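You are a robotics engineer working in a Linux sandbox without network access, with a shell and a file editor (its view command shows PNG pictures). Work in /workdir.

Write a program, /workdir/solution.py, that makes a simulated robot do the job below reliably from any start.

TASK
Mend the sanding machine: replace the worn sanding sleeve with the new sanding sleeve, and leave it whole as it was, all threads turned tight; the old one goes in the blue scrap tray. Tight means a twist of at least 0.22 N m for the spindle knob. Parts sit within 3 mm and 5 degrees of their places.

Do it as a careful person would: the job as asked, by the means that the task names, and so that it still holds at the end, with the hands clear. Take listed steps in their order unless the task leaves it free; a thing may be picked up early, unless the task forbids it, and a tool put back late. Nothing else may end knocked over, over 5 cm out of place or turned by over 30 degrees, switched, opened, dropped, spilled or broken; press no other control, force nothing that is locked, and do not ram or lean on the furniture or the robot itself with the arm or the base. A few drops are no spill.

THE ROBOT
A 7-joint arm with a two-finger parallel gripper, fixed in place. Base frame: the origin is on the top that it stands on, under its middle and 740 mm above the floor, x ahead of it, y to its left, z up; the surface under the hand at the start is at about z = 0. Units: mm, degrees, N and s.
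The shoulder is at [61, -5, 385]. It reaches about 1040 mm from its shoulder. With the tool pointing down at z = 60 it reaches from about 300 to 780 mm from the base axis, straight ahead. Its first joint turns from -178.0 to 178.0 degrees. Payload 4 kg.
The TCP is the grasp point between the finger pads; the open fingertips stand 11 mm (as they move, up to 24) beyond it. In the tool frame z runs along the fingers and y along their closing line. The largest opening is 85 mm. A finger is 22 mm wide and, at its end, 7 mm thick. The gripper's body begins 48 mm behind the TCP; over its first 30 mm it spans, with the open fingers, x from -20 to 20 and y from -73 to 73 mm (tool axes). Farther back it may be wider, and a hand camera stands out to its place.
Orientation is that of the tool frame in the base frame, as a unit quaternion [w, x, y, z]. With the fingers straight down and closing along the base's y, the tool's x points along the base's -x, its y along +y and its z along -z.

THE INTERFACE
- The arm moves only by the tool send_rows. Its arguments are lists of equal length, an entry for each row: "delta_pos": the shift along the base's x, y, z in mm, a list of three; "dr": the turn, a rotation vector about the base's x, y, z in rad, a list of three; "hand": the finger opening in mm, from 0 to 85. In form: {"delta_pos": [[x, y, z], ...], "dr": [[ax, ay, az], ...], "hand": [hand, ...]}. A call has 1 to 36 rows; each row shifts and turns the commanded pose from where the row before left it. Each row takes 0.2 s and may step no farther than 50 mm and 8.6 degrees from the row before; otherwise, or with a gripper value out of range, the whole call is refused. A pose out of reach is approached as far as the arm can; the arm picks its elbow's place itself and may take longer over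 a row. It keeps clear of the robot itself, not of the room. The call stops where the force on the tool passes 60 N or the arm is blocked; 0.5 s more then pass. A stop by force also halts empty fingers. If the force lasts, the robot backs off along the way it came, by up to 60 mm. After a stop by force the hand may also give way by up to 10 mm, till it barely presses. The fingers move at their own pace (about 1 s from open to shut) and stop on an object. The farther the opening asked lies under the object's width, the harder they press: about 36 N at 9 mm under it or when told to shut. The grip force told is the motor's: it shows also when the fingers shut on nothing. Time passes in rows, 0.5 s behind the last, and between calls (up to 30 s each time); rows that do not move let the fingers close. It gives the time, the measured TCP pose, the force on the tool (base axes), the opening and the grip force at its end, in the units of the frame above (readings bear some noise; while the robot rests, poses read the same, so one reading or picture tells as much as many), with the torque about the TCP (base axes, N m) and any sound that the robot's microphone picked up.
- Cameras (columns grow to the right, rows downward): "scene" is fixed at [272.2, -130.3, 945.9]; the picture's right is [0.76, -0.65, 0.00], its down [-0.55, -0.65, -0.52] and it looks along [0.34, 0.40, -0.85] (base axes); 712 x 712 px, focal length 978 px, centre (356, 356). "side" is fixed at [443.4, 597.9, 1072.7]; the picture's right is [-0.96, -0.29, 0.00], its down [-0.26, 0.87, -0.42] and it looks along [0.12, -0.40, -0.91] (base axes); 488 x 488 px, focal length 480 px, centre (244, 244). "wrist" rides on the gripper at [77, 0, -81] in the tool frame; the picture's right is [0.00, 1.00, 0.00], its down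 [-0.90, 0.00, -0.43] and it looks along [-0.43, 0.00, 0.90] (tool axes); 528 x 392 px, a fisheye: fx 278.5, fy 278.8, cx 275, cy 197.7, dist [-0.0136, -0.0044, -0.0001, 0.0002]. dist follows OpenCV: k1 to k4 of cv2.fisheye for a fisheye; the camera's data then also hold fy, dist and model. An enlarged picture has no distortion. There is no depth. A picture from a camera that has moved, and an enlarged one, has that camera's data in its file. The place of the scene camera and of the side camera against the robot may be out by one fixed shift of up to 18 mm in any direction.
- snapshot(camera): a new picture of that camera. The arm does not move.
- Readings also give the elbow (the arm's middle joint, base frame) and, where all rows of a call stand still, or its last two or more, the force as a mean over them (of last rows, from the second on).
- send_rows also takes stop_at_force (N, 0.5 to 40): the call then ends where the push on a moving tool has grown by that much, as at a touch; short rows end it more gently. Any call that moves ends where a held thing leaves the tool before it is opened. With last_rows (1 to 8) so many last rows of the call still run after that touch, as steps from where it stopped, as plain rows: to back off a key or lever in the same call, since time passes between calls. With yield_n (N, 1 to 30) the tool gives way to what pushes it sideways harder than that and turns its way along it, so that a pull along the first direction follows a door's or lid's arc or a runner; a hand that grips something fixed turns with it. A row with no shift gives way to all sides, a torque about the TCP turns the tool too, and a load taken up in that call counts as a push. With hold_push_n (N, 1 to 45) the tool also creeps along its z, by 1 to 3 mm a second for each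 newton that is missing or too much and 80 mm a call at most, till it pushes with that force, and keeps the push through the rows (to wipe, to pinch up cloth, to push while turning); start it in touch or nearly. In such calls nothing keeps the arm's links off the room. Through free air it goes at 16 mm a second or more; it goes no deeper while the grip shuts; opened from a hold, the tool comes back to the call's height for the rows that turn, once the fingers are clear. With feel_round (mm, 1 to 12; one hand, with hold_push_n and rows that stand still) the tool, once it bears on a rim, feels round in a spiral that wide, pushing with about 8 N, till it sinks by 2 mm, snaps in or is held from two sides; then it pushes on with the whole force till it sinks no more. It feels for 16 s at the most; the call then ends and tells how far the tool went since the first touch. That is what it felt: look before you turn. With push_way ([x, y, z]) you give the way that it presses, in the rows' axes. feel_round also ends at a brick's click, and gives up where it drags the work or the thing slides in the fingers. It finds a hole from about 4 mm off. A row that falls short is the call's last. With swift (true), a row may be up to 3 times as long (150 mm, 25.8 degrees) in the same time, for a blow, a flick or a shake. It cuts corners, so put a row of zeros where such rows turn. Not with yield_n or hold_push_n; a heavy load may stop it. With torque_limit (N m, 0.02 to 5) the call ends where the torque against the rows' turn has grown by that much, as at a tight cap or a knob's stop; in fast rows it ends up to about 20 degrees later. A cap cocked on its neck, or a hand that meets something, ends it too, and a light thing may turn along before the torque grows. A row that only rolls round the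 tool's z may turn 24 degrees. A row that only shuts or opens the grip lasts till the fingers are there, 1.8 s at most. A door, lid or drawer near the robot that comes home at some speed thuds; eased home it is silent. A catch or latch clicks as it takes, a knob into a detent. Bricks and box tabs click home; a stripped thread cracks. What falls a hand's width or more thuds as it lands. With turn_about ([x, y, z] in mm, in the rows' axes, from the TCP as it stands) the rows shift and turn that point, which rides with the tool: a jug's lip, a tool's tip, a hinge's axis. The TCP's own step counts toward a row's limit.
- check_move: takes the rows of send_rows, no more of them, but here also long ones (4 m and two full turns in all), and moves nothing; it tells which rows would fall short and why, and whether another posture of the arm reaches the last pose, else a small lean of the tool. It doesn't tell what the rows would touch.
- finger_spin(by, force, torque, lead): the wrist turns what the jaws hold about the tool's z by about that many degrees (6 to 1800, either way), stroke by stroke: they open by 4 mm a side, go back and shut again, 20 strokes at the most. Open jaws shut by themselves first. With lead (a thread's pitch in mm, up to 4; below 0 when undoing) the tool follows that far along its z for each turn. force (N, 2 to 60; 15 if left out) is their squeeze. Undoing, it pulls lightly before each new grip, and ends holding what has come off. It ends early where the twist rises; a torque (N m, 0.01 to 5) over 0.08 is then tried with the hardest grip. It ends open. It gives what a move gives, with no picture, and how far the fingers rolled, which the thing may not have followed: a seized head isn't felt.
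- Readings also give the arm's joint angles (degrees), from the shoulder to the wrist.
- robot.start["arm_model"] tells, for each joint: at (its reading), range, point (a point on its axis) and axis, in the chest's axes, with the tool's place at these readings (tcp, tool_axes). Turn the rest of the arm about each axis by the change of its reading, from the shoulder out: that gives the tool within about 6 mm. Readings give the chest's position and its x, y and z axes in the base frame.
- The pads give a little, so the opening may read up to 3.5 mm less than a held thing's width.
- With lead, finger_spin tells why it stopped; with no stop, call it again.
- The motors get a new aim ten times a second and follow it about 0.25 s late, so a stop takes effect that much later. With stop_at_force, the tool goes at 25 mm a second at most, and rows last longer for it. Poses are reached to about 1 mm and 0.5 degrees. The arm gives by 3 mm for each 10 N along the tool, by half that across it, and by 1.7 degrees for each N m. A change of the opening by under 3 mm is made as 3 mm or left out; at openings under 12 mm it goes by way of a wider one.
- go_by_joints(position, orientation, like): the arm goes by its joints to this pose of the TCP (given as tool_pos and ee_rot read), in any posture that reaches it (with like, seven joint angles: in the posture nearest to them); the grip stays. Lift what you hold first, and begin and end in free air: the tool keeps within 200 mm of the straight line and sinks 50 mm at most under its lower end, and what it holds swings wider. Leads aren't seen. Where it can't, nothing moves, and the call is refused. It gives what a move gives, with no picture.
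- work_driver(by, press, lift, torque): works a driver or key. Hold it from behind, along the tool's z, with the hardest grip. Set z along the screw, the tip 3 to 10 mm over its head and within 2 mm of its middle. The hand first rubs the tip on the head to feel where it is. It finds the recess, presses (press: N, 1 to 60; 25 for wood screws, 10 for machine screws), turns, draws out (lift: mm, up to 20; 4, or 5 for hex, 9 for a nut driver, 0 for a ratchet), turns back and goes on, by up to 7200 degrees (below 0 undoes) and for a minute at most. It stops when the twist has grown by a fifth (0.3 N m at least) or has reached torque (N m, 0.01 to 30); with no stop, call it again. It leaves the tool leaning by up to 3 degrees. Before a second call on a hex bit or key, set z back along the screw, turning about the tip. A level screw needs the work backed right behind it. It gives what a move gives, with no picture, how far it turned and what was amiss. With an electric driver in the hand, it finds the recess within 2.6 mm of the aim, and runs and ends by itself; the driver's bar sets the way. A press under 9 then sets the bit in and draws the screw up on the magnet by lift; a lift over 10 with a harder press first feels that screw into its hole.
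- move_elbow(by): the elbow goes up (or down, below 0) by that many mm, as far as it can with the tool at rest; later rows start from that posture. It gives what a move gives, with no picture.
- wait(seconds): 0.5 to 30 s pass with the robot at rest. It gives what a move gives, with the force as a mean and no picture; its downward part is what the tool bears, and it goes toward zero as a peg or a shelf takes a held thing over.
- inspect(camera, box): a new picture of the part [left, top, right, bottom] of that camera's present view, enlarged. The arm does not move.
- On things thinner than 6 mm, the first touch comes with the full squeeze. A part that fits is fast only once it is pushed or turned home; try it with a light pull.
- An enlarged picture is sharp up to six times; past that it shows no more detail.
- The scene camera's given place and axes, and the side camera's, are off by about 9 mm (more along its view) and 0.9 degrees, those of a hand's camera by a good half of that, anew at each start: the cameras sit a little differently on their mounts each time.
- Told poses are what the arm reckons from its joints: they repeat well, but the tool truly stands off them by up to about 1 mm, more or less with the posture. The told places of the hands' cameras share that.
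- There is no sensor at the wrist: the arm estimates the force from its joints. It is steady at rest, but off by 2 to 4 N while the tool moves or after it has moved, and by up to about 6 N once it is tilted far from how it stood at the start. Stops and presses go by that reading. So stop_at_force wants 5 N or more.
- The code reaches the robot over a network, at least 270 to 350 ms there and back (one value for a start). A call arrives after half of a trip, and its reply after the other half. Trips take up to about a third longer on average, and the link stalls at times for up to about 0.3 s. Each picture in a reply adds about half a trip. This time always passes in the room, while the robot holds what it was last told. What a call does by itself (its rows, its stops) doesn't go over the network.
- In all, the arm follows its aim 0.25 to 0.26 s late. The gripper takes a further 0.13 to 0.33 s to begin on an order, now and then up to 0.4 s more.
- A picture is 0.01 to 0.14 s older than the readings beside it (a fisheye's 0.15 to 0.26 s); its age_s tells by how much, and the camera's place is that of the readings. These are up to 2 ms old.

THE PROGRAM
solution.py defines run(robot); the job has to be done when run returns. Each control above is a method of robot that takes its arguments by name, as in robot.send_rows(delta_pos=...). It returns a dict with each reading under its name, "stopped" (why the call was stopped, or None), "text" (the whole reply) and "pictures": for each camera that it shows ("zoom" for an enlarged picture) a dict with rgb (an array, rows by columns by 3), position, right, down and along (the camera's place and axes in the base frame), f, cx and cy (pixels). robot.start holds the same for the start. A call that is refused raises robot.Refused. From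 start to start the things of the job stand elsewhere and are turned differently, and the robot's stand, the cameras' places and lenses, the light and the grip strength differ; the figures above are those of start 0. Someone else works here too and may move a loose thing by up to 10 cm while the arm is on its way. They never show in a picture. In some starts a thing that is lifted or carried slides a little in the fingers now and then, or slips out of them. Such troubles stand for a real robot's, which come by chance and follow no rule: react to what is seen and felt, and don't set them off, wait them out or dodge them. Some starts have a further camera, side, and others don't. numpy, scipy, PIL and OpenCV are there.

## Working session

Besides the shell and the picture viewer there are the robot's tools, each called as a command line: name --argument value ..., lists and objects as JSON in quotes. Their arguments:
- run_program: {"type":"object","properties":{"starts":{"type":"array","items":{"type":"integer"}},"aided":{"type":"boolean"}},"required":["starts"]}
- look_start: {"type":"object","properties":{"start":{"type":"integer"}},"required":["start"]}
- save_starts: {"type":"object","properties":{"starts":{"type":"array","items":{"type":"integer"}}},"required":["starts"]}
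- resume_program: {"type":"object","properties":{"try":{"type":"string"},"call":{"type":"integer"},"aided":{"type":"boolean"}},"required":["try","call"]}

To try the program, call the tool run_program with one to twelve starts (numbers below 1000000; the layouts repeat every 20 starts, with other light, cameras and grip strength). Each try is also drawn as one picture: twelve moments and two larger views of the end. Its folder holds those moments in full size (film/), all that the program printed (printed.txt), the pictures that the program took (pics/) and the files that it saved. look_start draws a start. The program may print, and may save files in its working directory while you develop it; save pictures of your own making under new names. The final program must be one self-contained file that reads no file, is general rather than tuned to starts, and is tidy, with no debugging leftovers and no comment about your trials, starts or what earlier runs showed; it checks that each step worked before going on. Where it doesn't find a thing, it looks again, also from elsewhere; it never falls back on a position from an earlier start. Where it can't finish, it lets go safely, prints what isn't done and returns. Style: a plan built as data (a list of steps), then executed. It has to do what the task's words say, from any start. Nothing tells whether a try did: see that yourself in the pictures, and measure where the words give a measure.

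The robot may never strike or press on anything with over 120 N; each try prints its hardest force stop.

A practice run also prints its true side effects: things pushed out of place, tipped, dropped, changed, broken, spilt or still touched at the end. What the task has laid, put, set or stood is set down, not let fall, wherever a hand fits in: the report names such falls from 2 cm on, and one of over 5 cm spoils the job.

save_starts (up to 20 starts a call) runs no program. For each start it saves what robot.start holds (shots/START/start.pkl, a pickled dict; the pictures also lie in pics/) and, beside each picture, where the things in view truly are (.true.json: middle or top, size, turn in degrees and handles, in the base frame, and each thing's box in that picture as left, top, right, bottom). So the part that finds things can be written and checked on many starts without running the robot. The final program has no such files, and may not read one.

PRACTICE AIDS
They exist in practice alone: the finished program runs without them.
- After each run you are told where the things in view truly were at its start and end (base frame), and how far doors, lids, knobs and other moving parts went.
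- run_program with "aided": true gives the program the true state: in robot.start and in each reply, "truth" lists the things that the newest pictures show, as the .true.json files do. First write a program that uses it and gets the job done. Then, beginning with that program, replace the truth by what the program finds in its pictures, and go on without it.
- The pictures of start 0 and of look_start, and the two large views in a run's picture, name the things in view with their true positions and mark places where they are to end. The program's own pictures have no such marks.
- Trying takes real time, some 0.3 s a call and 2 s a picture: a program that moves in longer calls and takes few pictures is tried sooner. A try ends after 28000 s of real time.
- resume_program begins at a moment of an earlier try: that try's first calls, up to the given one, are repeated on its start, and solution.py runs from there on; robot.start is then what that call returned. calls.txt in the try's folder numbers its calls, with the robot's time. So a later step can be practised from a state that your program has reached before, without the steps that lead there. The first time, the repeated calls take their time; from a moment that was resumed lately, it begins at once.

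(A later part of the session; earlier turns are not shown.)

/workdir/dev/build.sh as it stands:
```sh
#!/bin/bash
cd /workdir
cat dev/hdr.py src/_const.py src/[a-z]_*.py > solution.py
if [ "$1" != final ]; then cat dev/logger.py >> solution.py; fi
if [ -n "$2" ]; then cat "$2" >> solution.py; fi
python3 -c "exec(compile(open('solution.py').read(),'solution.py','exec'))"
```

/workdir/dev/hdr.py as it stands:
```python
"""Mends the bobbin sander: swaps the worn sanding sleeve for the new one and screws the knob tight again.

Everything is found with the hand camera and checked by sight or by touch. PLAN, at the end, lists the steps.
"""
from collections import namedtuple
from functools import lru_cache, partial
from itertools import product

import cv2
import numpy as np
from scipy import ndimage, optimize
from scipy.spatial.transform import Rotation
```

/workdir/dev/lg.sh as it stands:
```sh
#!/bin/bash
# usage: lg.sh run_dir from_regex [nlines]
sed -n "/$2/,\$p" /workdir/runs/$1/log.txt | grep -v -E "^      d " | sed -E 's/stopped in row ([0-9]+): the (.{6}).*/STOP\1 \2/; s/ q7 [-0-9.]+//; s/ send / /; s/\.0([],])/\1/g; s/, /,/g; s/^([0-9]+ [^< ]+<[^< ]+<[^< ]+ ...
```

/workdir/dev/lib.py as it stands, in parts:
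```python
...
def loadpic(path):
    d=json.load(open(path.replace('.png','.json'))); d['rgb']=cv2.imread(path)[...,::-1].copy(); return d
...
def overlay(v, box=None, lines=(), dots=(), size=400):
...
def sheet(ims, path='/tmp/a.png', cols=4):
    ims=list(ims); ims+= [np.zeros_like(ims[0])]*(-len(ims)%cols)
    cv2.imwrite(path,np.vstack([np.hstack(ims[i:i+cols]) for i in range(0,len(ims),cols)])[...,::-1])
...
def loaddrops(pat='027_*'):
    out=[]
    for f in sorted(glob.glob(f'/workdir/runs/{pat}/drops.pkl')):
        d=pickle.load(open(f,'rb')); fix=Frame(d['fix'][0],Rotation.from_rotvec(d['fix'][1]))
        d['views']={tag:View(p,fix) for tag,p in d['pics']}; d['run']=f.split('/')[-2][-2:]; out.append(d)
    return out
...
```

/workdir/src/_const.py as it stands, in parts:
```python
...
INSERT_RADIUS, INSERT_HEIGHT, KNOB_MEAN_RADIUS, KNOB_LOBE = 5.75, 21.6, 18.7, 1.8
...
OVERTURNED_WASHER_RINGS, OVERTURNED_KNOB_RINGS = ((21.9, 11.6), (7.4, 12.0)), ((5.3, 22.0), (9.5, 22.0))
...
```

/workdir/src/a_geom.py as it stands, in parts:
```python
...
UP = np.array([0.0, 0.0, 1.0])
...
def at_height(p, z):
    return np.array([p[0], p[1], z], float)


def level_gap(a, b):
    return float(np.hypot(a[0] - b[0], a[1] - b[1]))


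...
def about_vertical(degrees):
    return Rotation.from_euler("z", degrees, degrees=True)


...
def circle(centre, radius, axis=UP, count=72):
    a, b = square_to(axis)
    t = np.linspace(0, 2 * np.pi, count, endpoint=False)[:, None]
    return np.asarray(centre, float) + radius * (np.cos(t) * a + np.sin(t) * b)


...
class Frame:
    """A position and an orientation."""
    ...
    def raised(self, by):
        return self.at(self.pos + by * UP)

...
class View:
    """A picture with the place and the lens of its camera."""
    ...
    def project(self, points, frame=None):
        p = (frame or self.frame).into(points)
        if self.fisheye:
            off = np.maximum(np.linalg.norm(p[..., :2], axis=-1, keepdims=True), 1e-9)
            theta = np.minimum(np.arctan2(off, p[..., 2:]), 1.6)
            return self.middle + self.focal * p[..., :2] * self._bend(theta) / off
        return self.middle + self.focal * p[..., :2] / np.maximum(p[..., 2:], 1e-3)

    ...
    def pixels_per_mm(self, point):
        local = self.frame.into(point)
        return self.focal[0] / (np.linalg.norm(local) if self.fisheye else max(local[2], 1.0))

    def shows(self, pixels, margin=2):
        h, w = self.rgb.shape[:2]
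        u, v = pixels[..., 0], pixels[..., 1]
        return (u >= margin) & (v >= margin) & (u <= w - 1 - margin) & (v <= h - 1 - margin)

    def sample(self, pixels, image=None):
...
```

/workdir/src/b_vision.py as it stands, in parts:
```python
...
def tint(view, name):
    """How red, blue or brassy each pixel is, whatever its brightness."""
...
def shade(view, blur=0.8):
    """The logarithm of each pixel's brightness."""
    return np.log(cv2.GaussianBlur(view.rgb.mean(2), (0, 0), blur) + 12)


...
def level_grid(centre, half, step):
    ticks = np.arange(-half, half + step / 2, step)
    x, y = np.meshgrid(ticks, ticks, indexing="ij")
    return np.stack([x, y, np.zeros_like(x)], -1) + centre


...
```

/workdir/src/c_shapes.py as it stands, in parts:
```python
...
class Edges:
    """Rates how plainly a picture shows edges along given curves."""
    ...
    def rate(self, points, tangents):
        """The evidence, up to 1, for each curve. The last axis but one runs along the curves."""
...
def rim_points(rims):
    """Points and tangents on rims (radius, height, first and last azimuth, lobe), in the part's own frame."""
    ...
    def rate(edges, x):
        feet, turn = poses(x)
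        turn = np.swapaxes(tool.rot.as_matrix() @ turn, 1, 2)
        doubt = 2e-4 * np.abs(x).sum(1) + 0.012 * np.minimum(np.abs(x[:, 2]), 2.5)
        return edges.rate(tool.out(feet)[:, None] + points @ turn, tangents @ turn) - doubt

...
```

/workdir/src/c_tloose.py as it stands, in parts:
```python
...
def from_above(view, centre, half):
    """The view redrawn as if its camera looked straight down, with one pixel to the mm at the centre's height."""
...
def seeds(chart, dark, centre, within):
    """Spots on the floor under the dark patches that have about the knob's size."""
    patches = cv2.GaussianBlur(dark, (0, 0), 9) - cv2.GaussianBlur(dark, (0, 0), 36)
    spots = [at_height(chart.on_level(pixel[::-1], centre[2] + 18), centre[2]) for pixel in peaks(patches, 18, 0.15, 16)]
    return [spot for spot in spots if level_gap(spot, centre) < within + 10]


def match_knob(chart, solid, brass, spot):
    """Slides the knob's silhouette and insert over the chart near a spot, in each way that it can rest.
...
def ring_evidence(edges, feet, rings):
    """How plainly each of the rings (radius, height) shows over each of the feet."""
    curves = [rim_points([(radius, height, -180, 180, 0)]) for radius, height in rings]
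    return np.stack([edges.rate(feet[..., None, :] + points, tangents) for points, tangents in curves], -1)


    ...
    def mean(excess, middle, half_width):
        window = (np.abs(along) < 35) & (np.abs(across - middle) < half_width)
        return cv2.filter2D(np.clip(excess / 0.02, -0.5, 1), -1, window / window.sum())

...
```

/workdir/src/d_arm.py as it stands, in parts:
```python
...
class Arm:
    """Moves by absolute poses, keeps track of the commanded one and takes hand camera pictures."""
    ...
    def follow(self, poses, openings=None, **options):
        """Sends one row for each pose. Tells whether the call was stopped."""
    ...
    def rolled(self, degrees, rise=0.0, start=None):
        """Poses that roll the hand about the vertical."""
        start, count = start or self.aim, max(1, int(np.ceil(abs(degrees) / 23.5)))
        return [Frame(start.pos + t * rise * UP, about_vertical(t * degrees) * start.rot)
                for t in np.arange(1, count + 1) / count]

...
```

```bash
cd /workdir && dev/lg.sh 030_start108 'XSLIP spindle' 50; echo ======; dev/lg.sh 030_start115 'XSLIP spindle' 36
```

```text
!! XSLIP spindle knob:off [-0,-0,243]
!! unscrew the spindle knob and put it aside: x
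47 grip<recover t159.0 [56.5,-523.1,243] sw150 l0 F[2,1.1,-1] M0.0 o67.5 g0.1
48 move<recover t160.1 [56.3,-523.1,261.6] sw150 l0 F[2.9,-0.3,-2.2] M0.02 o67.5 g0.2
49 move<travel<see_spindle t161.8 [93.4,-495.8,261.8] sw115 l-0 F[0.8,0.6,0.7] M-0.01 o85.1 g0.0
50 insp look<see_spindle<find_mounted<search<locate<put_aside
    = all [('spin',[183.5,0.88]),('clam',[164.25,0.32]),('new ',[90.25,0.39])] drum [161,0.26]
    = height_on_spindle [183.5,0.88]
51 move<travel<reach_round t168.6 [56.7,-522.4,241.6] sw-93 l-0 F[2.1,-0.3,-0.2] M-0.07 o54.4 g0.0
52 feel<reach_round<unscrew t170.9 [56.3,-522.1,211] sw-93 l-0 F[2.4,-0.1,1.9] M-0.06 o54.4 g0.1
53 grip<close_on<unscrew t172.6 [56.7,-523.2,211.1] sw-93 l-0 F[3,-1.5,1] M-0.08 o35.5 g27.1
54 unscrew<take<put_aside t177.1 [31.8,-537.1,212.9] sw122 l-3 F[0.1,-0.2,0.6] M-0.2 o20.5 g0.5 STOP10 held t
!! unscrew the spindle knob and put it aside: the part slipped out of the fingers
55 grip<recover t178.8 [32.7,-536.4,213.2] sw122 l-3 F[1,1.6,0.3] M-0.1 o40.3 g0.1
56 move<recover t180.2 [32,-536.1,260.7] sw122 l-3 F[2.9,0.3,-1.2] M-0.09 o40.3 g0.0
57 move<travel<see_spindle t181.9 [93.3,-496.1,261.9] sw115 l0 F[1.4,-0.9,0] M-0.05 o85.1 g0.0
58 insp look<see_spindle<find_mounted<search<locate<put_aside
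    = all [('spin',[183.25,0.87]),('clam',[164,0.33]),('new ',[92.5,0.38])] drum [161,0.24]
    = height_on_spindle [183.25,0.87]
59 move<travel<reach_round t188.7 [57.1,-522.6,241.3] sw-91 l0 F[2.5,1.2,0] M-0.03 o54.1 g0.0
60 feel<reach_round<unscrew t191.0 [56.5,-522.4,210.3] sw-91 l0 F[2.6,-0.4,1.8] M-0.02 o54.1 g0.0
61 grip<close_on<unscrew t192.7 [56.8,-522.9,211] sw-91 l0 F[2.7,-1.1,2.2] M-0.15 o35.8 g26.9
62 unscrew<take<put_aside t197.5 [56.6,-522.3,216.3] sw150 l0 F[1.7,0.1,0] M-0.05 o19.8 g0.0 heard: thud STOP13 held t
      T spindle knob [67,-310,23] yaw 16.0 tilt 125
!! unscrew the spindle knob and put it aside: the part slipped out of the fingers
63 grip<recover t199.0 [56.6,-522.3,216.3] sw150 l0 F[1.2,0.1,-0.1] M-0.05 o40.0 g0.0
      T spindle knob [-309,97,14] yaw -170.0 tilt 45
64 move<recover t200.3 [57.3,-522.5,260.8] sw150 l0 F[2.6,0.3,0.6] M-0.08 o40.0 g0.1
      T spindle knob [-308,95,14] yaw -163.0 tilt 50
65 move<travel<see_spindle t202.1 [92.9,-495.8,262.1] sw116 l-0 F[1.6,-0.1,-0.4] M-0.06 o85.1 g0.2
66 insp look<see_spindle<find_mounted<search<locate<put_aside
    = all [('spin',[192.5,0.09]),('clam',[164.25,0.56]),('new ',[92.5,0.56])] drum [161.25,0.21]
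    = height_on_spindle [192.5,0.09]
67 move<travel<see_spindle t206.0 [76.5,-563.3,261.8] sw19 l-0 F[2,1.9,0.7] M-0.03 o85.1 g0.0
68 insp look<see_spindle<find_mounted<search<locate<put_aside
    = all [('spin',[186.5,0.04]),('clam',[163.75,0.68]),('new ',[91.75,0.71])] drum [161,0.25]
    = height_on_spindle [186.5,0.04]
69 move<travel<look_down_on t208.8 [51.5,-487,330.4] sw0 l25 F[1.5,-1.6,-0.3] M-0.03 o85.1 g0.2
70 insp look<spot<search<locate<put_aside
      T rubber drum [57,-523,125] yaw 135.0 tilt 0
    = spot []
71 move<travel<look_down_on t212.8 [25.6,-239.2,330.4] sw0 l1 F[3.2,0.3,0.7] M-0.11 o85.1 g0.0
72 insp look<spot<search<locate<put_aside
    = spot []
73 move<travel<look_down_on t216.2 [216.4,-362.9,330.3] sw0 l24 F[0.3,0.5,-2] M-0.02 o85.1 g0.1
74 insp look<spot<search<locate<put_aside
    = spot []
75 move<travel<look_down_on t219.7 [-134.2,-400.4,329.4] sw0 l25 F[1.6,0.9,0.2] M-0.08 o85.1 g0.0
76 insp look<spot<search<locate<put_aside
    = spot []
======
!! XSLIP spindle knob:on [-26,-26,240]
!! set the knob on its thread: x
152 grip<recover t333.1 [303.4,533.2,239.8] sw62 l0 F[0.5,0.2,-0.5] M-0.17 o67.6 g0.1
153 move<recover t334.2 [303.5,533,259.7] sw62 l0 F[0.5,0.5,-0.2] M0.05 o67.3 g0.0
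154 move<travel<see_spindle t336.0 [305.7,596.7,261.5] sw59 l0 F[0.8,-0.1,-0.8] M-0.11 o85.2 g0.0
155 insp look<see_spindle<find_mounted<search<locate<mount
    = all [('spin',[180.5,0.04]),('clam',[165,0.56]),('new ',[92.25,0.66])] drum [161,0.28]
    = height_on_spindle [180.5,0.04]
156 move<travel<see_spindle t340.0 [371.7,575.7,261.8] sw-35 l-0 F[-0.6,1.5,0.1] M-0.16 o85.2 g0.1
157 insp look<see_spindle<find_mounted<search<locate<mount
    = all [('spin',[180.25,0.07]),('clam',[163.5,0.7]),('new ',[91.5,0.72])] drum [161,0.29]
    = height_on_spindle [180.25,0.07]
158 move<travel<look_down_on t343.1 [313,528.9,330.2] sw0 l25 F[0.5,0.8,-0.2] M-0.06 o85.2 g0.0
159 insp look<spot<search<locate<mount
    = spot []
160 move<travel<look_down_on t346.3 [197.2,333.2,330.1] sw0 l22 F[1,1.3,-0.5] M-0.04 o85.2 g0.0
161 insp look<spot<search<locate<mount
    = spot [[0.96,[[290.97,410.18,0],[0,0,1],5]]]
162 move<travel<look_down_on t348.6 [207.4,396.5,289.9] sw0 l25 F[-0.5,-0.3,-1.1] M-0.16 o85.2 g0.1
163 insp look<spot<confirm<search
    = spot [[0.96,[[291.36,410.05,0],[0,0,1],5]]]
164 move<travel<look_down_on t350.8 [336.5,366.1,289.5] sw0 l25 F[-0.9,-0.4,0] M-0.01 o85.2 g0.1
165 insp look<spot<confirm<search
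    = spot []
    = confirm None
166 move<travel<look_down_on t354.0 [102.8,526.6,330.4] sw-0 l25 F[1.3,-0.1,0.3] M-0.09 o85.2 g0.0
167 insp look<spot<search<locate<mount
    = spot []
168 move<travel<look_down_on t357.2 [411.3,344.5,330.9] sw0 l25 F[-0.3,1.1,-0.3] M-0.09 o85.2 g0.0
169 insp look<spot<search<locate<mount
    = spot [[0.61,[[308.54,403.34,8.54],[-0.7,0.25,0.67],None]]]
170 move<travel<look_down_on t360.2 [214.7,388.9,290.5] sw-0 l25 F[1.7,0.7,0] M-0.01 o85.2 g0.1
171 insp look<spot<confirm<search
    = spot [[0.94,[[290.94,410.14,0],[0,0,1],5]]]
172 move<travel<look_down_on t362.4 [346,367.6,289] sw0 l25 F[-1.8,-0.1,-0.5] M-0.14 o85.2 g0.0
173 insp look<spot<confirm<search
```

```bash
cd /workdir && grep -n -A3 -E '^(53|54|61|62) ' runs/030_start108/log.txt | cut -c1-420; echo; grep -E '^[0-9]+ send (unscrew|regrip)' runs/030_start108/log.txt | head -18 | cut -c1-200
```

```text
127:53 send grip<close_on<unscrew<take t172.6 [56.7, -523.2, 211.1] sw-93 l-0 F[3.0, -1.5, 1.0] M-0.08 o35.5 g27.1 q7 -87.7
128-      d [0.1, -0.4, 0.6] [-0.2, -0.1, 0.2]
129:54 send unscrew<take<put_aside t177.1 [31.8, -537.1, 212.9] sw122 l-3 F[0.1, -0.2, 0.6] M-0.2 o20.5 g0.5 q7 84.9 stopped in row 10: the held thing left the tool; the commanded pose is now the measured one
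130-      d [0.0, 0.0, 0.0] [0.0, 0.0, 0.0]
131-!! unscrew the spindle knob and put it aside: the part slipped out of the fingers
132-55 send grip<recover t178.8 [32.7, -536.4, 213.2] sw122 l-3 F[1.0, 1.6, 0.3] M-0.1 o40.3 g0.1 q7 84.5
--
145:61 send grip<close_on<unscrew<take t192.7 [56.8, -522.9, 211.0] sw-91 l0 F[2.7, -1.1, 2.2] M-0.15 o35.8 g26.9 q7 -99.7
146-      d [0.2, -0.1, 0.8] [-0.4, 0.3, -0.3]
147:62 send unscrew<take<put_aside t197.5 [56.6, -522.3, 216.3] sw150 l0 F[1.7, 0.1, 0.0] M-0.05 o19.8 g0.0 q7 111.9 heard: thud stopped in row 13: the held thing left the tool; the commanded pose is now the measured one
148-      T spindle knob [67.0, -310.0, 23.0] yaw 16.0 tilt 125
149-      d [0.0, 0.0, 0.0] [0.0, 0.0, 0.0]
150-!! unscrew the spindle knob and put it aside: the part slipped out of the fingers

28 send unscrew<take<put_aside t62.2 [57.0, -522.7, 204.2] sw150 l0 F[3.2, -1.9, -11.2] M0.06 o35.2 g26.6 q7 120.0
29 send regrip<unscrew<take<put_aside t69.4 [56.9, -523.5, 204.6] sw-150 l-0 F[2.1, -0.3, 0.0] M0.02 o35.5 g27.3 q7 -102.0
30 send unscrew<take<put_aside t74.9 [56.9, -523.2, 205.5] sw150 l-0 F[2.9, -0.8, -11.3] M-0.18 o35.2 g26.9 q7 114.4
31 send regrip<unscrew<take<put_aside t82.3 [56.5, -523.1, 205.7] sw-150 l-0 F[2.6, 0.5, 1.1] M-0.13 o35.5 g26.9 q7 -103.7
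32 send unscrew<take<put_aside t87.7 [57.0, -522.8, 206.6] sw150 l0 F[4.8, -2.9, -11.5] M-0.07 o35.2 g27.1 q7 114.8
33 send regrip<unscrew<take<put_aside t94.9 [56.6, -523.1, 207.1] sw-150 l-0 F[1.6, 0.1, 0.9] M-0.1 o35.5 g26.5 q7 -103.4
34 send unscrew<take<put_aside t100.3 [56.8, -522.9, 207.9] sw150 l0 F[4.3, -2.8, -10.5] M-0.06 o35.2 g26.7 q7 114.9
35 send regrip<unscrew<take<put_aside t107.9 [56.4, -523.0, 208.2] sw-150 l-0 F[3.6, -0.1, 1.0] M0.03 o35.5 g27.3 q7 -103.8
36 send unscrew<take<put_aside t113.3 [57.1, -522.9, 208.9] sw150 l-0 F[3.0, -2.0, -11.5] M-0.05 o35.5 g25.9 q7 114.6
37 send regrip<unscrew<take<put_aside t120.6 [56.9, -523.4, 208.8] sw-150 l0 F[0.7, 0.6, 2.1] M-0.05 o35.5 g26.5 q7 -104.7
38 send unscrew<take<put_aside t126.1 [56.7, -523.3, 210.0] sw150 l0 F[4.7, -1.5, -9.3] M-0.04 o35.5 g27.1 q7 118.9
39 send regrip<unscrew<take<put_aside t133.4 [56.4, -522.9, 211.1] sw-150 l0 F[1.9, -0.4, -0.2] M-0.06 o35.5 g26.9 q7 -102.4
40 send unscrew<take<put_aside t138.8 [57.1, -522.7, 211.8] sw150 l0 F[4.2, 0.1, -10.6] M-0.14 o35.5 g26.5 q7 115.1
41 send regrip<unscrew<take<put_aside t146.4 [56.9, -523.6, 212.4] sw-150 l0 F[0.7, -1.1, 0.4] M0.01 o35.5 g26.6 q7 -104.8
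42 send unscrew<take<put_aside t151.9 [56.4, -523.1, 217.4] sw150 l0 F[2.2, 0.1, -0.1] M-0.14 o35.5 g26.5 q7 119.2
54 send unscrew<take<put_aside t177.1 [31.8, -537.1, 212.9] sw122 l-3 F[0.1, -0.2, 0.6] M-0.2 o20.5 g0.5 q7 84.9 stopped in row 10: the held thing left the tool; the commanded pose is now the measured
62 send unscrew<take<put_aside t197.5 [56.6, -522.3, 216.3] sw150 l0 F[1.7, 0.1, 0.0] M-0.05 o19.8 g0.0 q7 111.9 heard: thud stopped in row 13: the held thing left the tool; the commanded pose is now 
```

```bash
cd /workdir && dev/lg.sh 030_start101 '= pick_up_fallen' 24; ls runs/030_start103/pics | tail -4; ls runs/030_start115/pics | wc -l
```

```text
    = pick_up_fallen -48.0
178 move<travel<park t356.6 [324.6,78.8,237.6] sw56 l0 F[-0.9,-0.5,-1] M-0.1 o40.3 g27.8
      T spindle knob [323,75,218] yaw -131.0 tilt 180 rel [-4.1,-0.2,19.6]
179 move<travel<park t361.0 [244.8,359.8,238.5] sw97 l-35 F[-0.5,0.9,-0.1] M-0.14 o40.3 g27.2
      T spindle knob [258,353,225] yaw -53.0 tilt 145 rel [-4.5,0,19.6]
180 move<travel<park t362.5 [244.2,360.5,119.2] sw97 l-48 F[-0.6,2.2,0.3] M-0.28 o40.3 g28.3
      T spindle knob [260,353,110] yaw -57.0 tilt 132 rel [-4.8,0.5,19.2]
181 feel<lower<park t364.4 [243.8,360.9,115.1] sw97 l-48 F[-1.3,2,0.8] M-0.31 o40.3 g28.1 STOP5 force 
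      T spindle knob [259,353,105] yaw -56.0 tilt 133 rel [-4,-0.1,19.5]
182 feel<lower<park t365.9 [244.5,360.8,114.8] sw97 l-48 F[-1.2,1.1,1.6] M-0.22 o40.3 g27.7 STOP3 force 
      T spindle knob [260,353,105] yaw -55.0 tilt 136 rel [-4.3,0.1,19.5]
    = lower 7.72
183 grip<let_go<park t367.4 [244.5,360.8,114.7] sw97 l-48 F[-0.9,1.1,0.9] M-0.22 o60.4 g0.1
      T spindle knob [270,355,95] yaw -44.0 tilt 180 rel [-2.3,6.5,32]
184 move<let_go<park t369.3 [243.6,361.1,183.3] sw97 l-48 F[-1.4,1.2,1.1] M-0.24 o60.4 g0.2
185 move<travel<look_down_on t370.5 [243.2,360.6,233.1] sw97 l-35 F[0,1.2,-0.6] M-0.17 o60.4 g0.0
186 move<travel<look_down_on t375.4 [305,335.3,328.8] sw-0 l25 F[-0.3,-0.2,-1.5] M-0.16 o85.1 g0.0
187 insp look<spot<search<park<take
    = spot [[1.06,[[269.68,355.66,106],[-0,-0,-1],16]]]
188 move<travel<look_down_on t378.4 [246.2,395.6,290.2] sw-0 l25 F[-0.8,-0.6,-1.5] M-0.23 o85.1 g0.0
189 insp look<spot<confirm<search
    = spot []
    = confirm None
190 move<travel<look_down_on t380.8 [103,366.1,329.6] sw0 l21 F[-0.9,-0.6,-0.6] M-0.19 o85.1 g0.0
569_zoom.json
569_zoom.png
572_zoom.json
572_zoom.png
250
```

```bash
cd /workdir && grep -B7 'out of reach' runs/030_start101/log.txt | grep -v '  d ' | cut -c1-230 | head -24; grep -B4 'out of reach' runs/030_start108/log.txt | cut -c1-230 | head; python3 dev/ev.py runs/029_* runs/018_* 2>/dev/null | head -40
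```

```text
205 insp look<spot<confirm<search
    = spot []
    = confirm None
206 send move<travel<look_down_on t407.6 [514.0, 296.1, 329.7] sw-0 l25 F[-1.8, 0.4, 0.2] M-0.29 o85.1 g0.0 q7 -15.9
207 insp look<spot<search<park<take
    = spot []
208 send move<travel<look_down_on t411.7 [9.5, 242.0, 330.1] sw7 l5 F[-0.2, -0.6, -0.6] M0.05 o85.1 g0.0 q7 11.1 out of reach, approached as far as the arm can: row 12 (row 12: the arm would meet the robot's body; short by 18.0 mm
!! set the knob on its thread: the arm did not get to its pose (out of reach)
--
232 insp look<spot<confirm<search
    = spot []
    = confirm None
233 send move<travel<look_down_on t449.1 [513.9, 295.4, 330.0] sw-0 l25 F[-1.9, -0.7, -0.3] M-0.15 o85.1 g0.0 q7 -22.4
234 insp look<spot<search<locate<mount
    = spot []
235 send move<travel<look_down_on t453.9 [6.4, 241.3, 329.8] sw6 l5 F[-0.2, 0.5, -1.1] M-0.1 o85.1 g0.1 q7 7.8 out of reach, approached as far as the arm can: row 12 (row 12: the arm would meet the robot's body; short by 15.0 mm a
!! set the knob on its thread: the arm did not get to its pose (out of reach)
--
257 insp look<spot<confirm<search
    = spot []
    = confirm None
258 send move<travel<look_down_on t489.8 [512.7, 295.4, 330.1] sw0 l25 F[-1.2, 0.6, -0.7] M-0.19 o85.1 g0.0 q7 -21.1
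259 insp look<spot<search<locate<mount
    = spot []
89 send move<travel<look_down_on t247.8 [217.5, -153.5, 329.6] sw1 l6 F[1.8, -0.4, 2.2] M-0.13 o85.1 g0.0 q7 -8.1
      d [-0.2, -0.4, -0.4] [0.0, -0.0, -0.1]
90 insp look<spot<search<locate<put_aside
    = spot []
91 send move<travel<look_down_on t251.7 [-133.2, -192.8, 329.2] sw3 l6 F[2.7, 0.7, 1.6] M-0.03 o85.1 g0.0 q7 -85.3 out of reach, approached as far as the arm can: row 11 (row 11: joint 1, 6 at its end (1 is at the shoulder); short
      d [46.7, 3.2, -0.8] [0.3, -0.2, 11.3]
!! unscrew the spindle knob and put it aside: the arm did not get to its pose (out of reach)
runs/029_start86
  81 snap look<scrap: worn sand slid [-1.6, -1.4, 3.7] tilt 0->0
  82 send move<scrap: worn sand slid [1.5, 1.7, -3.1] tilt 0->0
  99 send move<travel<line_up: new sandi slid [0.2, -0.2, 3.2] tilt 0->0
  118 send move<travel<pick_up<take: clamping  moved [628.0, 129.0, 90.0] -> [684.0, 146.0, 90.0] tilt 0
  184 send screw_down: spindle k slid [0.7, -0.6, 3.6] tilt 0->0
runs/029_start87
  129 send move<travel<pick_up<take: spindle k moved [416.0, 118.0, 95.0] -> [416.0, 98.0, 95.0] tilt 0
  130 insp look<spot<look_at<pick_up<take: spindle k moved [416.0, 98.0, 95.0] -> [417.0, 59.0, 95.0] tilt 0
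  166 send regrip<screw_down: spindle k slid [-0.2, -0.2, -2.5] tilt 0->0
runs/029_start88

runs/029_start89
  48 send move<travel<park<put_aside: spindle k slid [-0.2, 0.4, -4.3] tilt 0->0
runs/029_start90
  62 send move<travel<park<put_aside: q7 -21.0 heard: thud stopped in row 2: the held thing left the tool; the commanded pose is
  62 send move<travel<park<put_aside: clamping  moved [410.0, -279.0, 219.0] -> [348.0, -256.0, 107.0] tilt 74
  63 send grip<recover: clamping  moved [348.0, -256.0, 107.0] -> [367.0, -239.0, 90.0] tilt 0
  73 send feel<reach_round<grasp_mounted<take: clamping  moved [367.0, -239.0, 90.0] -> [338.0, -241.0, 90.0] tilt 0
  77 send move<travel<scrap: worn sand slid [-2.6, 0.1, 1.3] tilt 0->3
runs/029_start91
  135 send move<travel<line_up: spindle k slid [-0.2, -1.3, -2.4] tilt 0->1
runs/029_start92
  157 send screw_down: spindle k slid [-2.8, 0.9, 0.6] tilt 0->0
runs/029_start93
  90 send move<scrap: worn sand slid [1.1, 2.0, -0.9] tilt 0->0
  151 send grip<close_on<pick_up<take: spindle k slid [1.0, -0.3, -2.3] tilt 0->0
runs/029_start94

runs/029_start95
  97 snap look<scrap: worn sand slid [-3.1, -1.2, 1.9] tilt 0->0
  98 send move<travel<look_down_on<find_tray: worn sand slid [2.7, 1.7, -1.8] tilt 0->0
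runs/029_start96
  134 send grip<close_on<pick_up<take: spindle k slid [-0.1, 0.4, -2.5] tilt 0->1
runs/029_start97

runs/018_start47
  136 send move<rise_to<travel<line_up: spindle k slid [0.5, 0.1, -3.0] tilt 0->0
runs/018_start49
```

```bash
cd /workdir && ls runs/030_start101/pics | grep zoom.png | tr '\n' ' '; echo; sed -n 165,192p runs/030_start101/calls.txt | cut -c1-60 | grep -n insp; grep 'calibrate' runs/030_start101/log.txt | tail -1; cat dev/t10.py; cat src/b_vision.py | head -120
```

```text
007_zoom.png 010_zoom.png 013_zoom.png 015_zoom.png 019_zoom.png 025_zoom.png 028_zoom.png 030_zoom.png 062_zoom.png 072_zoom.png 080_zoom.png 089_zoom.png 091_zoom.png 094_zoom.png 114_zoom.png 118_zoom.png 129_zoom.png 131_zoom.png 133_zoom.png 137_zoom.png 145_zoom.png 146_zoom.png 156_zoom.png 159_zoom.png 162_zoom.png 168_zoom.png 169_zoom.png 178_zoom.png 181_zoom.png 184_zoom.png 193_zoom.png 195_zoom.png 197_zoom.png 199_zoom.png 202_zoom.png 204_zoom.png 206_zoom.png 223_zoom.png 225_zoom.png 227_zoom.png 229_zoom.png 231_zoom.png 233_zoom.png 236_zoom.png 238_zoom.png 240_zoom.png 242_zoom.png 244_zoom.png 249_zoom.png 252_zoom.png 254_zoom.png 256_zoom.png 258_zoom.png 260_zoom.png 262_zoom.png 265_zoom.png 267_zoom.png 269_zoom.png 271_zoom.png 273_zoom.png 278_zoom.png 280_zoom.png 283_zoom.png 285_zoom.png 287_zoom.png 289_zoom.png 291_zoom.png 293_zoom.png 295_zoom.png 297_zoom.png 300_zoom.png 305_zoom.png 307_zoom.png 309_zoom.png 311_zoom.png 313_zoom.png 315_zoom.png 318_zoom.png 320_zoom.png 322_zoom.png 324_zoom.png 326_zoom.png 
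2:166 333.2 s inspect
4:168 337.9 s inspect
6:170 340.4 s inspect
8:172 342.5 s inspect
23:187 375.7 s inspect
25:189 378.7 s inspect
27:191 381.1 s inspect
    = calibrate [[[-5.2, -4.88, -6.19], [-0.34, -0.76, -0.54]], [329.73, 360.44, -0.1], 0.56]
exec(open('/workdir/dev/lib.py').read())
import sys
D=loaddrops(sys.argv[2] if len(sys.argv)>2 else '027_*')
P,name={'k':(KNOB,'spindle knob'),'w':(WASHER,'clamping washer'),'o':(WORN,'worn sanding sleeve'),'n':(NEW,'new sanding sleeve')}[sys.argv[1]]
for d in D:
    t=d['truth'][name]; c=np.array(t['centre']); floor=84 if c[2]>80 else 0; line=f"{d['run']} {t['tilt']}@{floor}"; t0=time.time()
    for tag,v in d['views'].items():
        if tag[:4] not in ('zoom',name[:4]) and tag!='wide1': continue
        centre=v.on_level(np.array(v.rgb.shape[1::-1])/2,floor); within={'zoom':200,'wide':300}.get(tag[:4],25)
        if within==25: centre=at_height(c,floor)+[6,-5,0]
        vis=v.shows(v.project(c),20) and np.abs(c-centre)[:2].max()<within
        R=FINDERS[P](v,centre,within); mid=lambda p:p.foot+P.height/2*p.axis
        hit=[(s,p) for s,p in R if level_gap(mid(p),c)<12]; bad=[s for s,p in R if level_gap(mid(p),c)>=12 and (floor==0 or level_gap(p.foot,d['spindle'])>35)]
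        line+=f" |{tag[0]+tag[-1]} "+(("%.2f e%.0f t%d"%((h:=max(hit,key=lambda f:f[0]))[0],level_gap(mid(h[1]),c),angle_between(h[1].axis,UP))) if hit else 'MISS' if vis else '-')+(f" x{max(bad):.2f}" if bad else '')
    print(line,f'{time.time()-t0:.0f}s')
# ------------------------------------------------------------------ vision

def balanced(view):
    """The picture with its colour cast taken out, judged by its grey parts."""
    pixels = view.rgb[::3, ::3].reshape(-1, 3) + 1
    level = pixels.mean(1)
    grey = (np.ptp(pixels, axis=1) < 0.3 * level) & (level > 50) & (level < 235)
    if grey.sum() < 200:
        return view.rgb
    return view.rgb / np.median(pixels[grey] / level[grey, None], axis=0).astype(np.float32)


def tint(view, name):
    """How red, blue or brassy each pixel is, whatever its brightness."""
    r, g, b = np.moveaxis(cv2.GaussianBlur(balanced(view), (0, 0), 0.8), -1, 0)
    excess = {"red": r - g - np.maximum(g - b, 0) * 1.5,
              "blue": b - r,
              "brass": np.minimum(r, 1.3 * g) - b}[name]
    return excess / (r + g + b + 25)


def shade(view, blur=0.8):
    """The logarithm of each pixel's brightness."""
    return np.log(cv2.GaussianBlur(view.rgb.mean(2), (0, 0), blur) + 12)


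def blobs(mask, least=6):
    """The outlines of a mask's patches, the largest first."""
    found, _ = cv2.findContours(mask.astype(np.uint8), cv2.RETR_EXTERNAL, cv2.CHAIN_APPROX_NONE)
    found = sorted((c for c in found if cv2.contourArea(c) >= least), key=cv2.contourArea, reverse=True)
    return [c[:, 0].astype(float) for c in found]


def level_grid(centre, half, step):
    ticks = np.arange(-half, half + step / 2, step)
    x, y = np.meshgrid(ticks, ticks, indexing="ij")
    return np.stack([x, y, np.zeros_like(x)], -1) + centre


def seek_edges(view, image, points, outward, reach, sign=0):
    """The strongest edge within `reach` mm of each point along `outward`: pixels and heights of step.

    With sign 1 the image has to rise outwards, with -1 to fall, with 0 either."""
    start = view.project(points)
    across = view.project(points + 0.1 * outward) - start
    span = max(3, int(reach * view.pixels_per_mm(points.mean(0))))
    offsets = np.arange(-span - 2, span + 2.01, 0.5)
    across = unit(across)
    track = start[:, None] + offsets[None, :, None] * across[:, None]
    values = view.sample(track, image)
    rise = values[:, 8:] - values[:, :-8]
    rise = rise * sign if sign else np.abs(rise)
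    slope = ndimage.gaussian_filter1d(values, 2.0, axis=1, order=1)[:, 4:-4]
    slope = slope * sign if sign else np.abs(slope)
    best = np.clip(slope.argmax(1), 1, slope.shape[1] - 2)
    row = np.arange(len(points))
    before, peak, after = (slope[row, best + k] for k in (-1, 0, 1))
    shift = np.clip(0.5 * (after - before) / np.maximum(2 * peak - before - after, 1e-9), -1, 1)
    pixels = start + (offsets[best + 4] + 0.5 * shift)[:, None] * across
    return pixels, np.where(view.shows(pixels, 4), rise[row, best], 0.0)


def off_circle(view, pixels, centre, radius, axis=UP, frame=None):
    """How far outside a circle the pixels lie, in mm within its plane."""
    eye, d = view.frame.pos, view.rays(pixels)
    if frame is not None:
        eye, d = frame.pos, (frame.rot * view.frame.rot.inv()).apply(d)
    hits = eye + d * (((centre - eye) @ axis) / (d @ axis))[:, None]
    return np.linalg.norm(hits - centre, axis=1) - radius


def robust_fit(residuals, start, scale):
    return optimize.least_squares(residuals, start, loss="cauchy", f_scale=scale, max_nfev=60).x


def fit_circle(view, image, centre, radius, sign, step, reaches, axis=UP, free_depth=False):
    """Pulls a circle onto the picture's edges: its centre, its edge pixels and their share of the round."""
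    a, b = square_to(axis)
    basis = np.array([a, b, axis] if free_depth else [a, b])
    centre = np.array(centre, float)
    for reach in reaches:
        points = circle(centre, radius, axis)
        pixels, height = seek_edges(view, image, points, unit(points - centre), reach, sign)
        pixels = pixels[height > step]
        if len(pixels) < 10:
            return centre, pixels, 0.0
        move = robust_fit(lambda m: off_circle(view, pixels, centre + m @ basis, radius, axis),
                          np.zeros(len(basis)), reach / 5)
        centre = centre + move @ basis
    near = np.abs(off_circle(view, pixels, centre, radius, axis)) < max(0.3, 1.2 / view.pixels_per_mm(centre))
    return centre, pixels[near], near.sum() / len(points)


def ring_scores(view, grid):
    """How much each grid point looks like the middle of the dark throat ring in the machine's table."""
    image = shade(view)
    score = np.zeros(grid.shape[:-1])
    for way in circle([0, 0, 0], 1.0, count=20):
        inner, outer = (view.project(grid + r * way) for r in (THROAT_RADIUS - 4, THROAT_RADIUS + 4))
        contrast = view.sample(outer, image) - view.sample(inner, image)
        score += np.clip(contrast, -0.2, 0.4) * view.shows(outer)
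    return score / (20 * 0.4)


def find_machine(view):
    """The foot of the spindle in a wide view: a throat ring with the brass of the knob above it."""
    h, w = view.rgb.shape[:2]
    grid = level_grid(view.on_level(np.array([w / 2, h / 2]), TABLE_Z), 420, 4.0)
    score = ring_scores(view, grid)
    brass, dark = tint(view, "brass"), shade(view)
    best, best_score = None, 0.0
    for i, j in np.argwhere((score == ndimage.maximum_filter(score, 9)) & (score > 0.45)):
        near = level_grid(at_height(grid[i, j], KNOB_TOP), 9, 1.0).reshape(-1, 3)
        gold = view.sample(view.project(near), brass)
        top = near[gold.argmax()]
        knob = np.median(view.sample(view.project(circle(top, 13)), dark))
        table = np.median(view.sample(view.project(circle(grid[i, j], 60)), dark))
        if gold.max() > 0.07 and table - knob > 0.25 and score[i, j] + gold.max() > best_score:
            best, best_score = grid[i, j], score[i, j] + gold.max()
    return best
```

```bash
cd /workdir && cat > /tmp/v.py <<'E'
exec(open('/workdir/dev/lib.py').read())
fix=Frame([-5.2,-4.88,-6.19],Rotation.from_rotvec([-0.34,-0.76,-0.54],degrees=True))
ims=[]
for n,c in (('202',[327,83,0]),('204',[327,83,0]),('206',[327,83,0]),('223',[270,355,84]),('225',[270,355,84]),('236',[270,355,84])):
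    v=View(loadpic(f'runs/030_start101/pics/{n}_zoom.png'),fix); c=np.array(c,float)
    p=v.project(c+12*UP); r=50*v.pixels_per_mm(c)
    ims.append(overlay(v,(p[0]-r,p[1]-r,p[0]+r,p[1]+r),size=300))
    chart = from_above(v, c + 12 * UP, 72)
    level = shade(chart, 0.5)
    around = ndimage.percentile_filter(level[::8, ::8], 70, size=11)
    dark = np.clip((cv2.resize(around, level.shape) - level - 0.25) / 0.45, 0, 1)
    brass = np.clip((tint(chart, "brass") - 0.06) / 0.08, 0, 1)
    for spot in seeds(chart,dark,c,22):
        s,pl=match_knob(chart,np.maximum(dark,brass),brass,spot)
        near = level_grid(at_height(pl.foot,c[2]), 6, 0.3).reshape(-1, 3)
        hub = ring_evidence(Edges(v, c, 0.2), near, OVERTURNED_KNOB_RINGS)
        print(n,spot,round(s,2),pl.foot,pl.axis,hub[hub.min(-1).argmax()])
sheet(ims,cols=3)
E
python3 /tmp/v.py
```

```text
202 [330.95  85.06   0.  ] 0.78 [334.2   89.32   8.54] [-0.48 -0.57  0.67] [0.26 0.22]
204 [326.56  81.37   0.  ] 0.7 [329.36  89.06   8.54] [-0.25 -0.7   0.67] [0.15 0.07]
206 [334.96  78.28   0.  ] 0.65 [335.21  88.54   8.54] [-0.48 -0.57  0.67] [0.13 0.13]
223 [273.96 356.21  84.  ] 1.08 [269.96 355.21 106.  ] [ 0.  0. -1.] [0.72 0.53]
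225 [270.85 360.44  84.  ] 0.99 [268.85 355.44 106.  ] [ 0.  0. -1.] [0.6  0.36]Traceback (most recent call last):
  File "/tmp/v.py", line 7, in <module>
    ims.append(overlay(v,(p[0]-r,p[1]-r,p[0]+r,p[1]+r),size=300))
               ~~~~~~~^^^^^^^^^^^^^^^^^^^^^^^^^^^^^^^^^^^^^^^^^^
  File "<string>", line 17, in overlay
cv2.error: OpenCV(4.12.0) /io/opencv/modules/imgproc/src/resize.cpp:4208: error: (-215:Assertion failed) !ssize.empty() in function 'resize'
```

View /tmp/a.png

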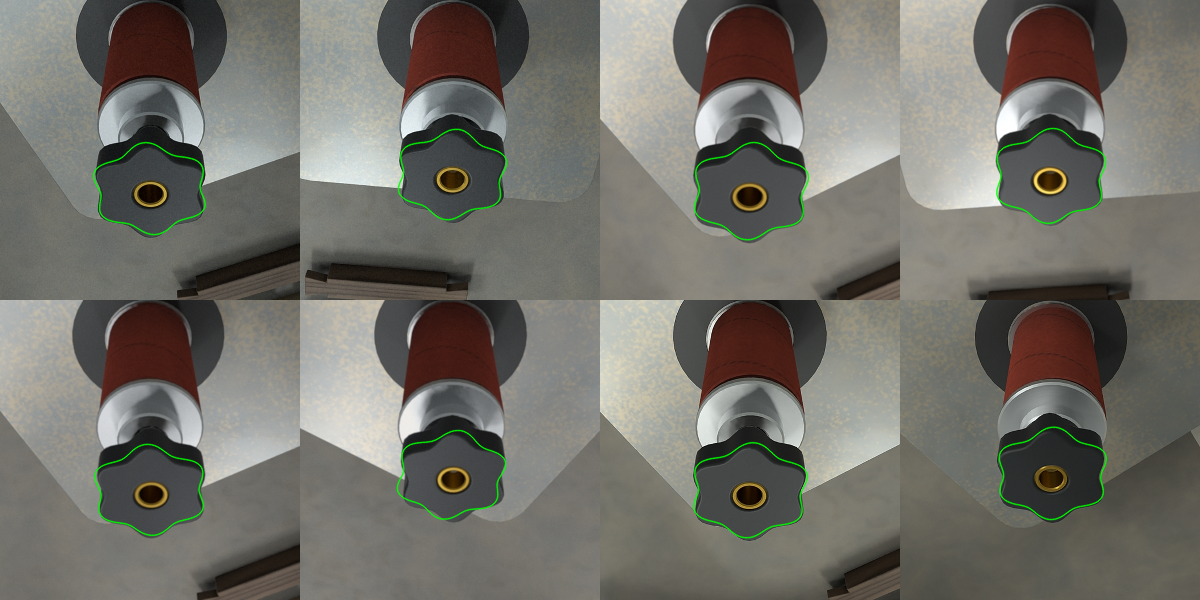

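```bash
cd /workdir && sed -i "s/,('236',\[270,355,84\])//; s/cols=3/cols=5/; s/size=300/size=240/" /tmp/v.py && python3 /tmp/v.py >/dev/null
```

```text
(no output)
```

View /tmp/a.png

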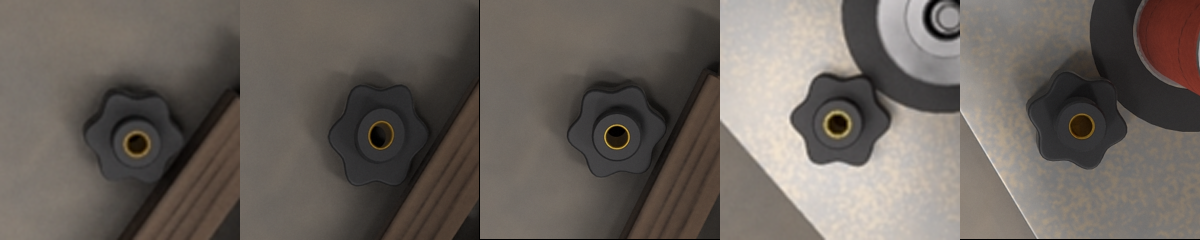

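```bash
cd /workdir && sed -n 120,189p src/b_vision.py; cat > /tmp/v2.py <<'E'
exec(open('/workdir/dev/lib.py').read())
D=loaddrops('027_*')
cases=[]
for d in D:
    t=d['truth']['spindle knob']; c=np.array(t['centre']); floor=84 if c[2]>80 else 0
    for tag,v in d['views'].items():
        if tag[:4] in ('zoom','spin') and v.shows(v.project(c),20): cases.append((d['run']+tag[0]+tag[-1],t['tilt'],v,at_height(c,floor)))
fix=Frame([-5.2,-4.88,-6.19],Rotation.from_rotvec([-0.34,-0.76,-0.54],degrees=True))
for n,c in (('202',[324,75,0]),('204',[324,75,0]),('206',[324,75,0]),('223',[270,355,84]),('225',[270,355,84])):
    cases.append((n,180,View(loadpic(f'runs/030_start101/pics/{n}_zoom.png'),fix),np.array(c,float)))
pickle.dump([(a,b,v.__dict__|{'frame':(v.frame.pos,v.frame.rot.as_rotvec()),'told':None},c) for a,b,v,c in cases],open('dev/knobcases.pkl','wb'))
def star(edges,top):
    points, tangents = rim_points([(KNOB_MEAN_RADIUS, -0.3, first, first + 120, KNOB_LOBE) for first in (0, 120, 240)])
    turns = np.array([about_vertical(-turn).as_matrix() for turn in range(0,60,3)])
    return edges.rate(top + points @ turns, tangents @ turns).max()
for name,tilt,v,c in sorted(cases,key=lambda q:q[1]):
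    near = level_grid(c+[3,-4,0], 12, 0.4).reshape(-1, 3)
    e=Edges(v,c,0.25); ev=ring_evidence(e,near,((5.5,21.8),(9.5,22)))
    gold=v.sample(v.project(near[:,None]+circle(21.8*UP,5,count=16)),tint(v,'brass')).mean(1)
    k=(ev[:,0]+4*gold).argmax(); f=near[k]; e6=Edges(v,c,0.6)
    print(name,tilt,'ppm %.1f err %.1f ring %.2f gold %.2f hub %.2f'%(v.pixels_per_mm(c),level_gap(f,c),ev[k,0],gold[k],ev[k,1]),'star',np.round([star(e6,f+z*UP) for z in (21.6,13)],2))
E
python3 /tmp/v2.py | awk '{printf "%s", $0 (NR%2?" || ":"\n")}' | sed 's/ppm //g; s/ring //g; s/gold //g; s/star //g'
```

```text
    return best


def find_throat(view, guess, within):
    """The throat ring's centre and edge pixels, or None."""
    grid = level_grid(at_height(guess, TABLE_Z), within, 1.5).reshape(-1, 3)
    start = grid[ring_scores(view, grid).argmax()]
    centre, pixels, share = fit_circle(view, shade(view), start, THROAT_RADIUS, 1, 0.12, (4, 1.5), UP, True)
    return (centre, pixels) if share > 0.35 else None


def find_inserts(view, z, axis=UP, free_depth=False):
    """The brass inserts at about this height: each one's centre and edge pixels."""
    brass, dark = tint(view, "brass"), shade(view)
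    found = []
    for outline in blobs(cv2.morphologyEx((brass > 0.17).astype(np.uint8), cv2.MORPH_CLOSE, np.ones((3, 3))))[:12]:
        hull = cv2.convexHull(outline.astype(np.float32))[:, 0]
        middle, radius = cv2.minEnclosingCircle(view.on_level(hull, z)[:, :2].astype(np.float32))
        if not 0.65 * INSERT_RADIUS < radius < 1.5 * INSERT_RADIUS:
            continue
        start = at_height(middle, z)
        if free_depth:
            start = view.frame.pos + (start - view.frame.pos) * INSERT_RADIUS / radius
        centre, pixels, share = fit_circle(view, view.rgb[..., 0] - view.rgb[..., 2], start, INSERT_RADIUS,
                                           -1, 12, (1.2, 0.6), axis, free_depth)
        around = view.project(circle(centre, 12, axis))
        if share > 0.6 and np.median(view.sample(around, brass)) < 0.08 \
                and np.median(view.sample(around, dark)) < np.log(150):
            found.append((centre, pixels))
    return found


def table_turn(view, spindle):
    """The azimuth of one side of the machine's square table."""
    image = shade(view)
    along = np.linspace(-80, 80, 33)[:, None]
    turns = np.arange(0, 90, 0.5)
    scores = np.zeros(len(turns))
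    for i, turn in enumerate(turns):
        for side in turn + np.arange(0, 360, 90):
            edge = at_height(spindle, TABLE_Z) + TABLE_HALF * towards(side) + along * towards(side + 90)
            inner, outer = (view.sample(view.project(edge + d * towards(side)), image) for d in (-3, 3))
            scores[i] += np.clip(np.abs(inner - outer), 0, 0.2).mean()
    return float(turns[ndimage.gaussian_filter1d(scores, 2, mode="wrap").argmax()])


def calibrate(sightings, spindle):
    """Solves for the hand camera's mounting error and the spindle's place.

    Each sighting is a view with the edge pixels of the throat ring and of the knob's insert."""
    def unpack(x):
        return Frame(x[:3], Rotation.from_rotvec(x[3:6], degrees=True)), np.array([x[6], x[7], x[8]])

    def residuals(x):
        fix, foot = unpack(x)
        out = [x[:3] / 5, x[3:6] / 0.7, [x[8] / 1.0], x[9:] / 0.25]
        for (view, throat, insert), slack in zip(sightings, x[9:].reshape(-1, 3)):
            frame = view.told * fix
            frame.pos += slack
            for pixels, z, radius in ((throat, TABLE_Z, THROAT_RADIUS), (insert, KNOB_TOP, INSERT_RADIUS)):
                off = off_circle(view, pixels, foot + z * UP, radius, frame=frame)
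                out.append(off / (0.04 * np.sqrt(len(pixels))))
        return np.concatenate(out)

    start = np.zeros(9 + 3 * len(sightings))
    start[6:8] = spindle[:2]
    x = optimize.least_squares(residuals, start, loss="soft_l1", f_scale=2.0).x
    return *unpack(x), float(np.abs(x[9:]).max())


81z0 0 1.3 err 1.9 0.80 0.12 hub 0.05 [0.57 0.38] || 81z1 0 1.3 err 1.7 0.81 0.14 hub 0.03 [0.54 0.36]
81z2 0 1.3 err 1.6 0.35 0.10 hub -0.06 [0.17 0.25] || 81sb 0 3.4 err 0.6 0.88 0.28 hub -0.03 [0.82 0.74]
73z0 48 1.3 err 5.2 0.35 0.07 hub 0.11 [0.23 0.27] || 73z1 48 1.4 err 7.1 0.63 0.12 hub -0.03 [0.18 0.2 ]
73z3 48 1.3 err 6.4 0.69 0.18 hub 0.12 [0.16 0.2 ] || 73sb 48 3.4 err 8.2 0.41 0.13 hub -0.01 [0.08 0.08]
77z0 48 1.1 err 6.9 0.25 0.03 hub 0.11 [0.13 0.21] || 77z1 48 1.1 err 8.5 0.40 0.04 hub 0.03 [0.14 0.16]
77z2 48 1.1 err 8.4 0.65 0.13 hub 0.02 [0.19 0.12] || 77sb 48 3.3 err 6.7 0.37 0.14 hub 0.02 [0.33 0.34]
79z0 90 1.4 err 8.2 0.35 -0.03 hub -0.02 [0.12 0.16] || 79z1 90 1.4 err 9.2 0.18 0.05 hub 0.04 [0.16 0.09]
79z3 90 1.4 err 4.7 0.60 -0.03 hub 0.17 [0.2  0.18] || 79sb 90 3.3 err 6.5 0.34 -0.03 hub 0.00 [0.15 0.11]
83z0 90 1.1 err 14.1 0.12 0.03 hub 0.06 [0.02 0.05] || 83z1 90 1.1 err 13.1 0.03 0.03 hub 0.08 [0.   0.03]
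83z3 90 1.1 err 9.8 0.41 -0.02 hub 0.08 [ 0.03 -0.03] || 83sb 90 3.3 err 9.8 0.18 -0.00 hub -0.06 [0.03 0.02]
80z0 180 1.1 err 4.0 0.65 0.07 hub 0.14 [0.12 0.21] || 80z1 180 1.1 err 2.7 0.72 0.12 hub 0.35 [0.25 0.46]
80z3 180 1.1 err 2.1 0.71 0.11 hub 0.31 [0.51 0.52] || 80sb 180 3.4 err 1.3 0.75 0.17 hub 0.44 [0.61 0.67]
82z0 180 1.3 err 0.6 0.80 0.11 hub 0.49 [0.3  0.69] || 82z1 180 1.3 err 0.7 0.79 0.11 hub 0.59 [0.75 0.83]
82z2 180 1.3 err 15.3 0.26 -0.02 hub -0.10 [0.1  0.07] || 82z3 180 1.3 err 1.5 0.26 0.09 hub 0.10 [0.03 0.29]
82sb 180 3.5 err 0.7 0.74 0.19 hub 0.60 [0.81 0.87] || 202 180 1.1 err 1.6 0.72 0.11 hub 0.58 [0.28 0.48]
204 180 3.3 err 1.2 0.68 0.16 hub 0.56 [0.41 0.43] || 206 180 4.0 err 0.7 0.76 0.17 hub 0.67 [0.44 0.46]
223 180 1.1 err 1.0 0.78 0.09 hub 0.44 [0.43 0.73] || 225 180 4.0 err 1.0 0.70 0.18 hub 0.34 [0.19 0.57]
```

```bash
cd /workdir && cat dev/x0.py; cat > /tmp/x.py <<'E'

def run(robot):
    robot.start['pictures']=robot.snapshot(camera='wrist')['pictures']
    arm=Arm(robot); arm.asked=20.0
    def say(tag):
        r=arm.reading; t=[q for q in r.get('truth',[]) if 'knob' in q['name']]
        print(tag,r['tool_pos'],r['ft_force'],r['moment'][2],r['opening'],r['stopped'],[(q['centre'],q['yaw'],q['tilt']) for q in t])
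    arm.follow([arm.aim.raised(4.5)]*2); say('pull')
    arm.follow([arm.aim.raised(-4.5)]*2); say('back')
    for i in range(6):
        arm.follow(arm.rolled(40,0.14)); say('turn')
    arm.follow([arm.aim.raised(4.5)]*2); say('pull')
E
dev/build.sh final /tmp/x.py; sed -n 52,55p runs/030_start108/calls.txt
```

```text
def xarm(robot, asked=None):
    st = dict(robot.start)
    if 'ee_rot' not in st: st = dict(robot.wait(seconds=0.5))
    st['pictures'] = robot.snapshot(camera='wrist')['pictures']
    robot.start = st
    arm = Arm(robot)
    arm.asked = asked if asked is not None else robot.start['opening']
    return arm
def T(o, name):
    return next((t for t in o.get('truth') or [] if name in t['name']), None)
def tell(arm, tag, name):
    s = arm.robot.snapshot(camera='wrist'); o = arm.reading; t = T(s, name); tf = tool_frame(o)
    rel = np.round(tf.into(t['centre']), 1).tolist() if t else None
    print(tag, o['time_s'], o['tool_pos'], 'o', o['opening'], 'g', o['grasp_force'], 'F', o['ft_force'], t and (t['centre'], t['yaw'], t['tilt']), 'rel', rel)
    return s
52 170.9 s send_rows
53 172.6 s send_rows
54 177.1 s send_rows
55 178.8 s send_rows
```

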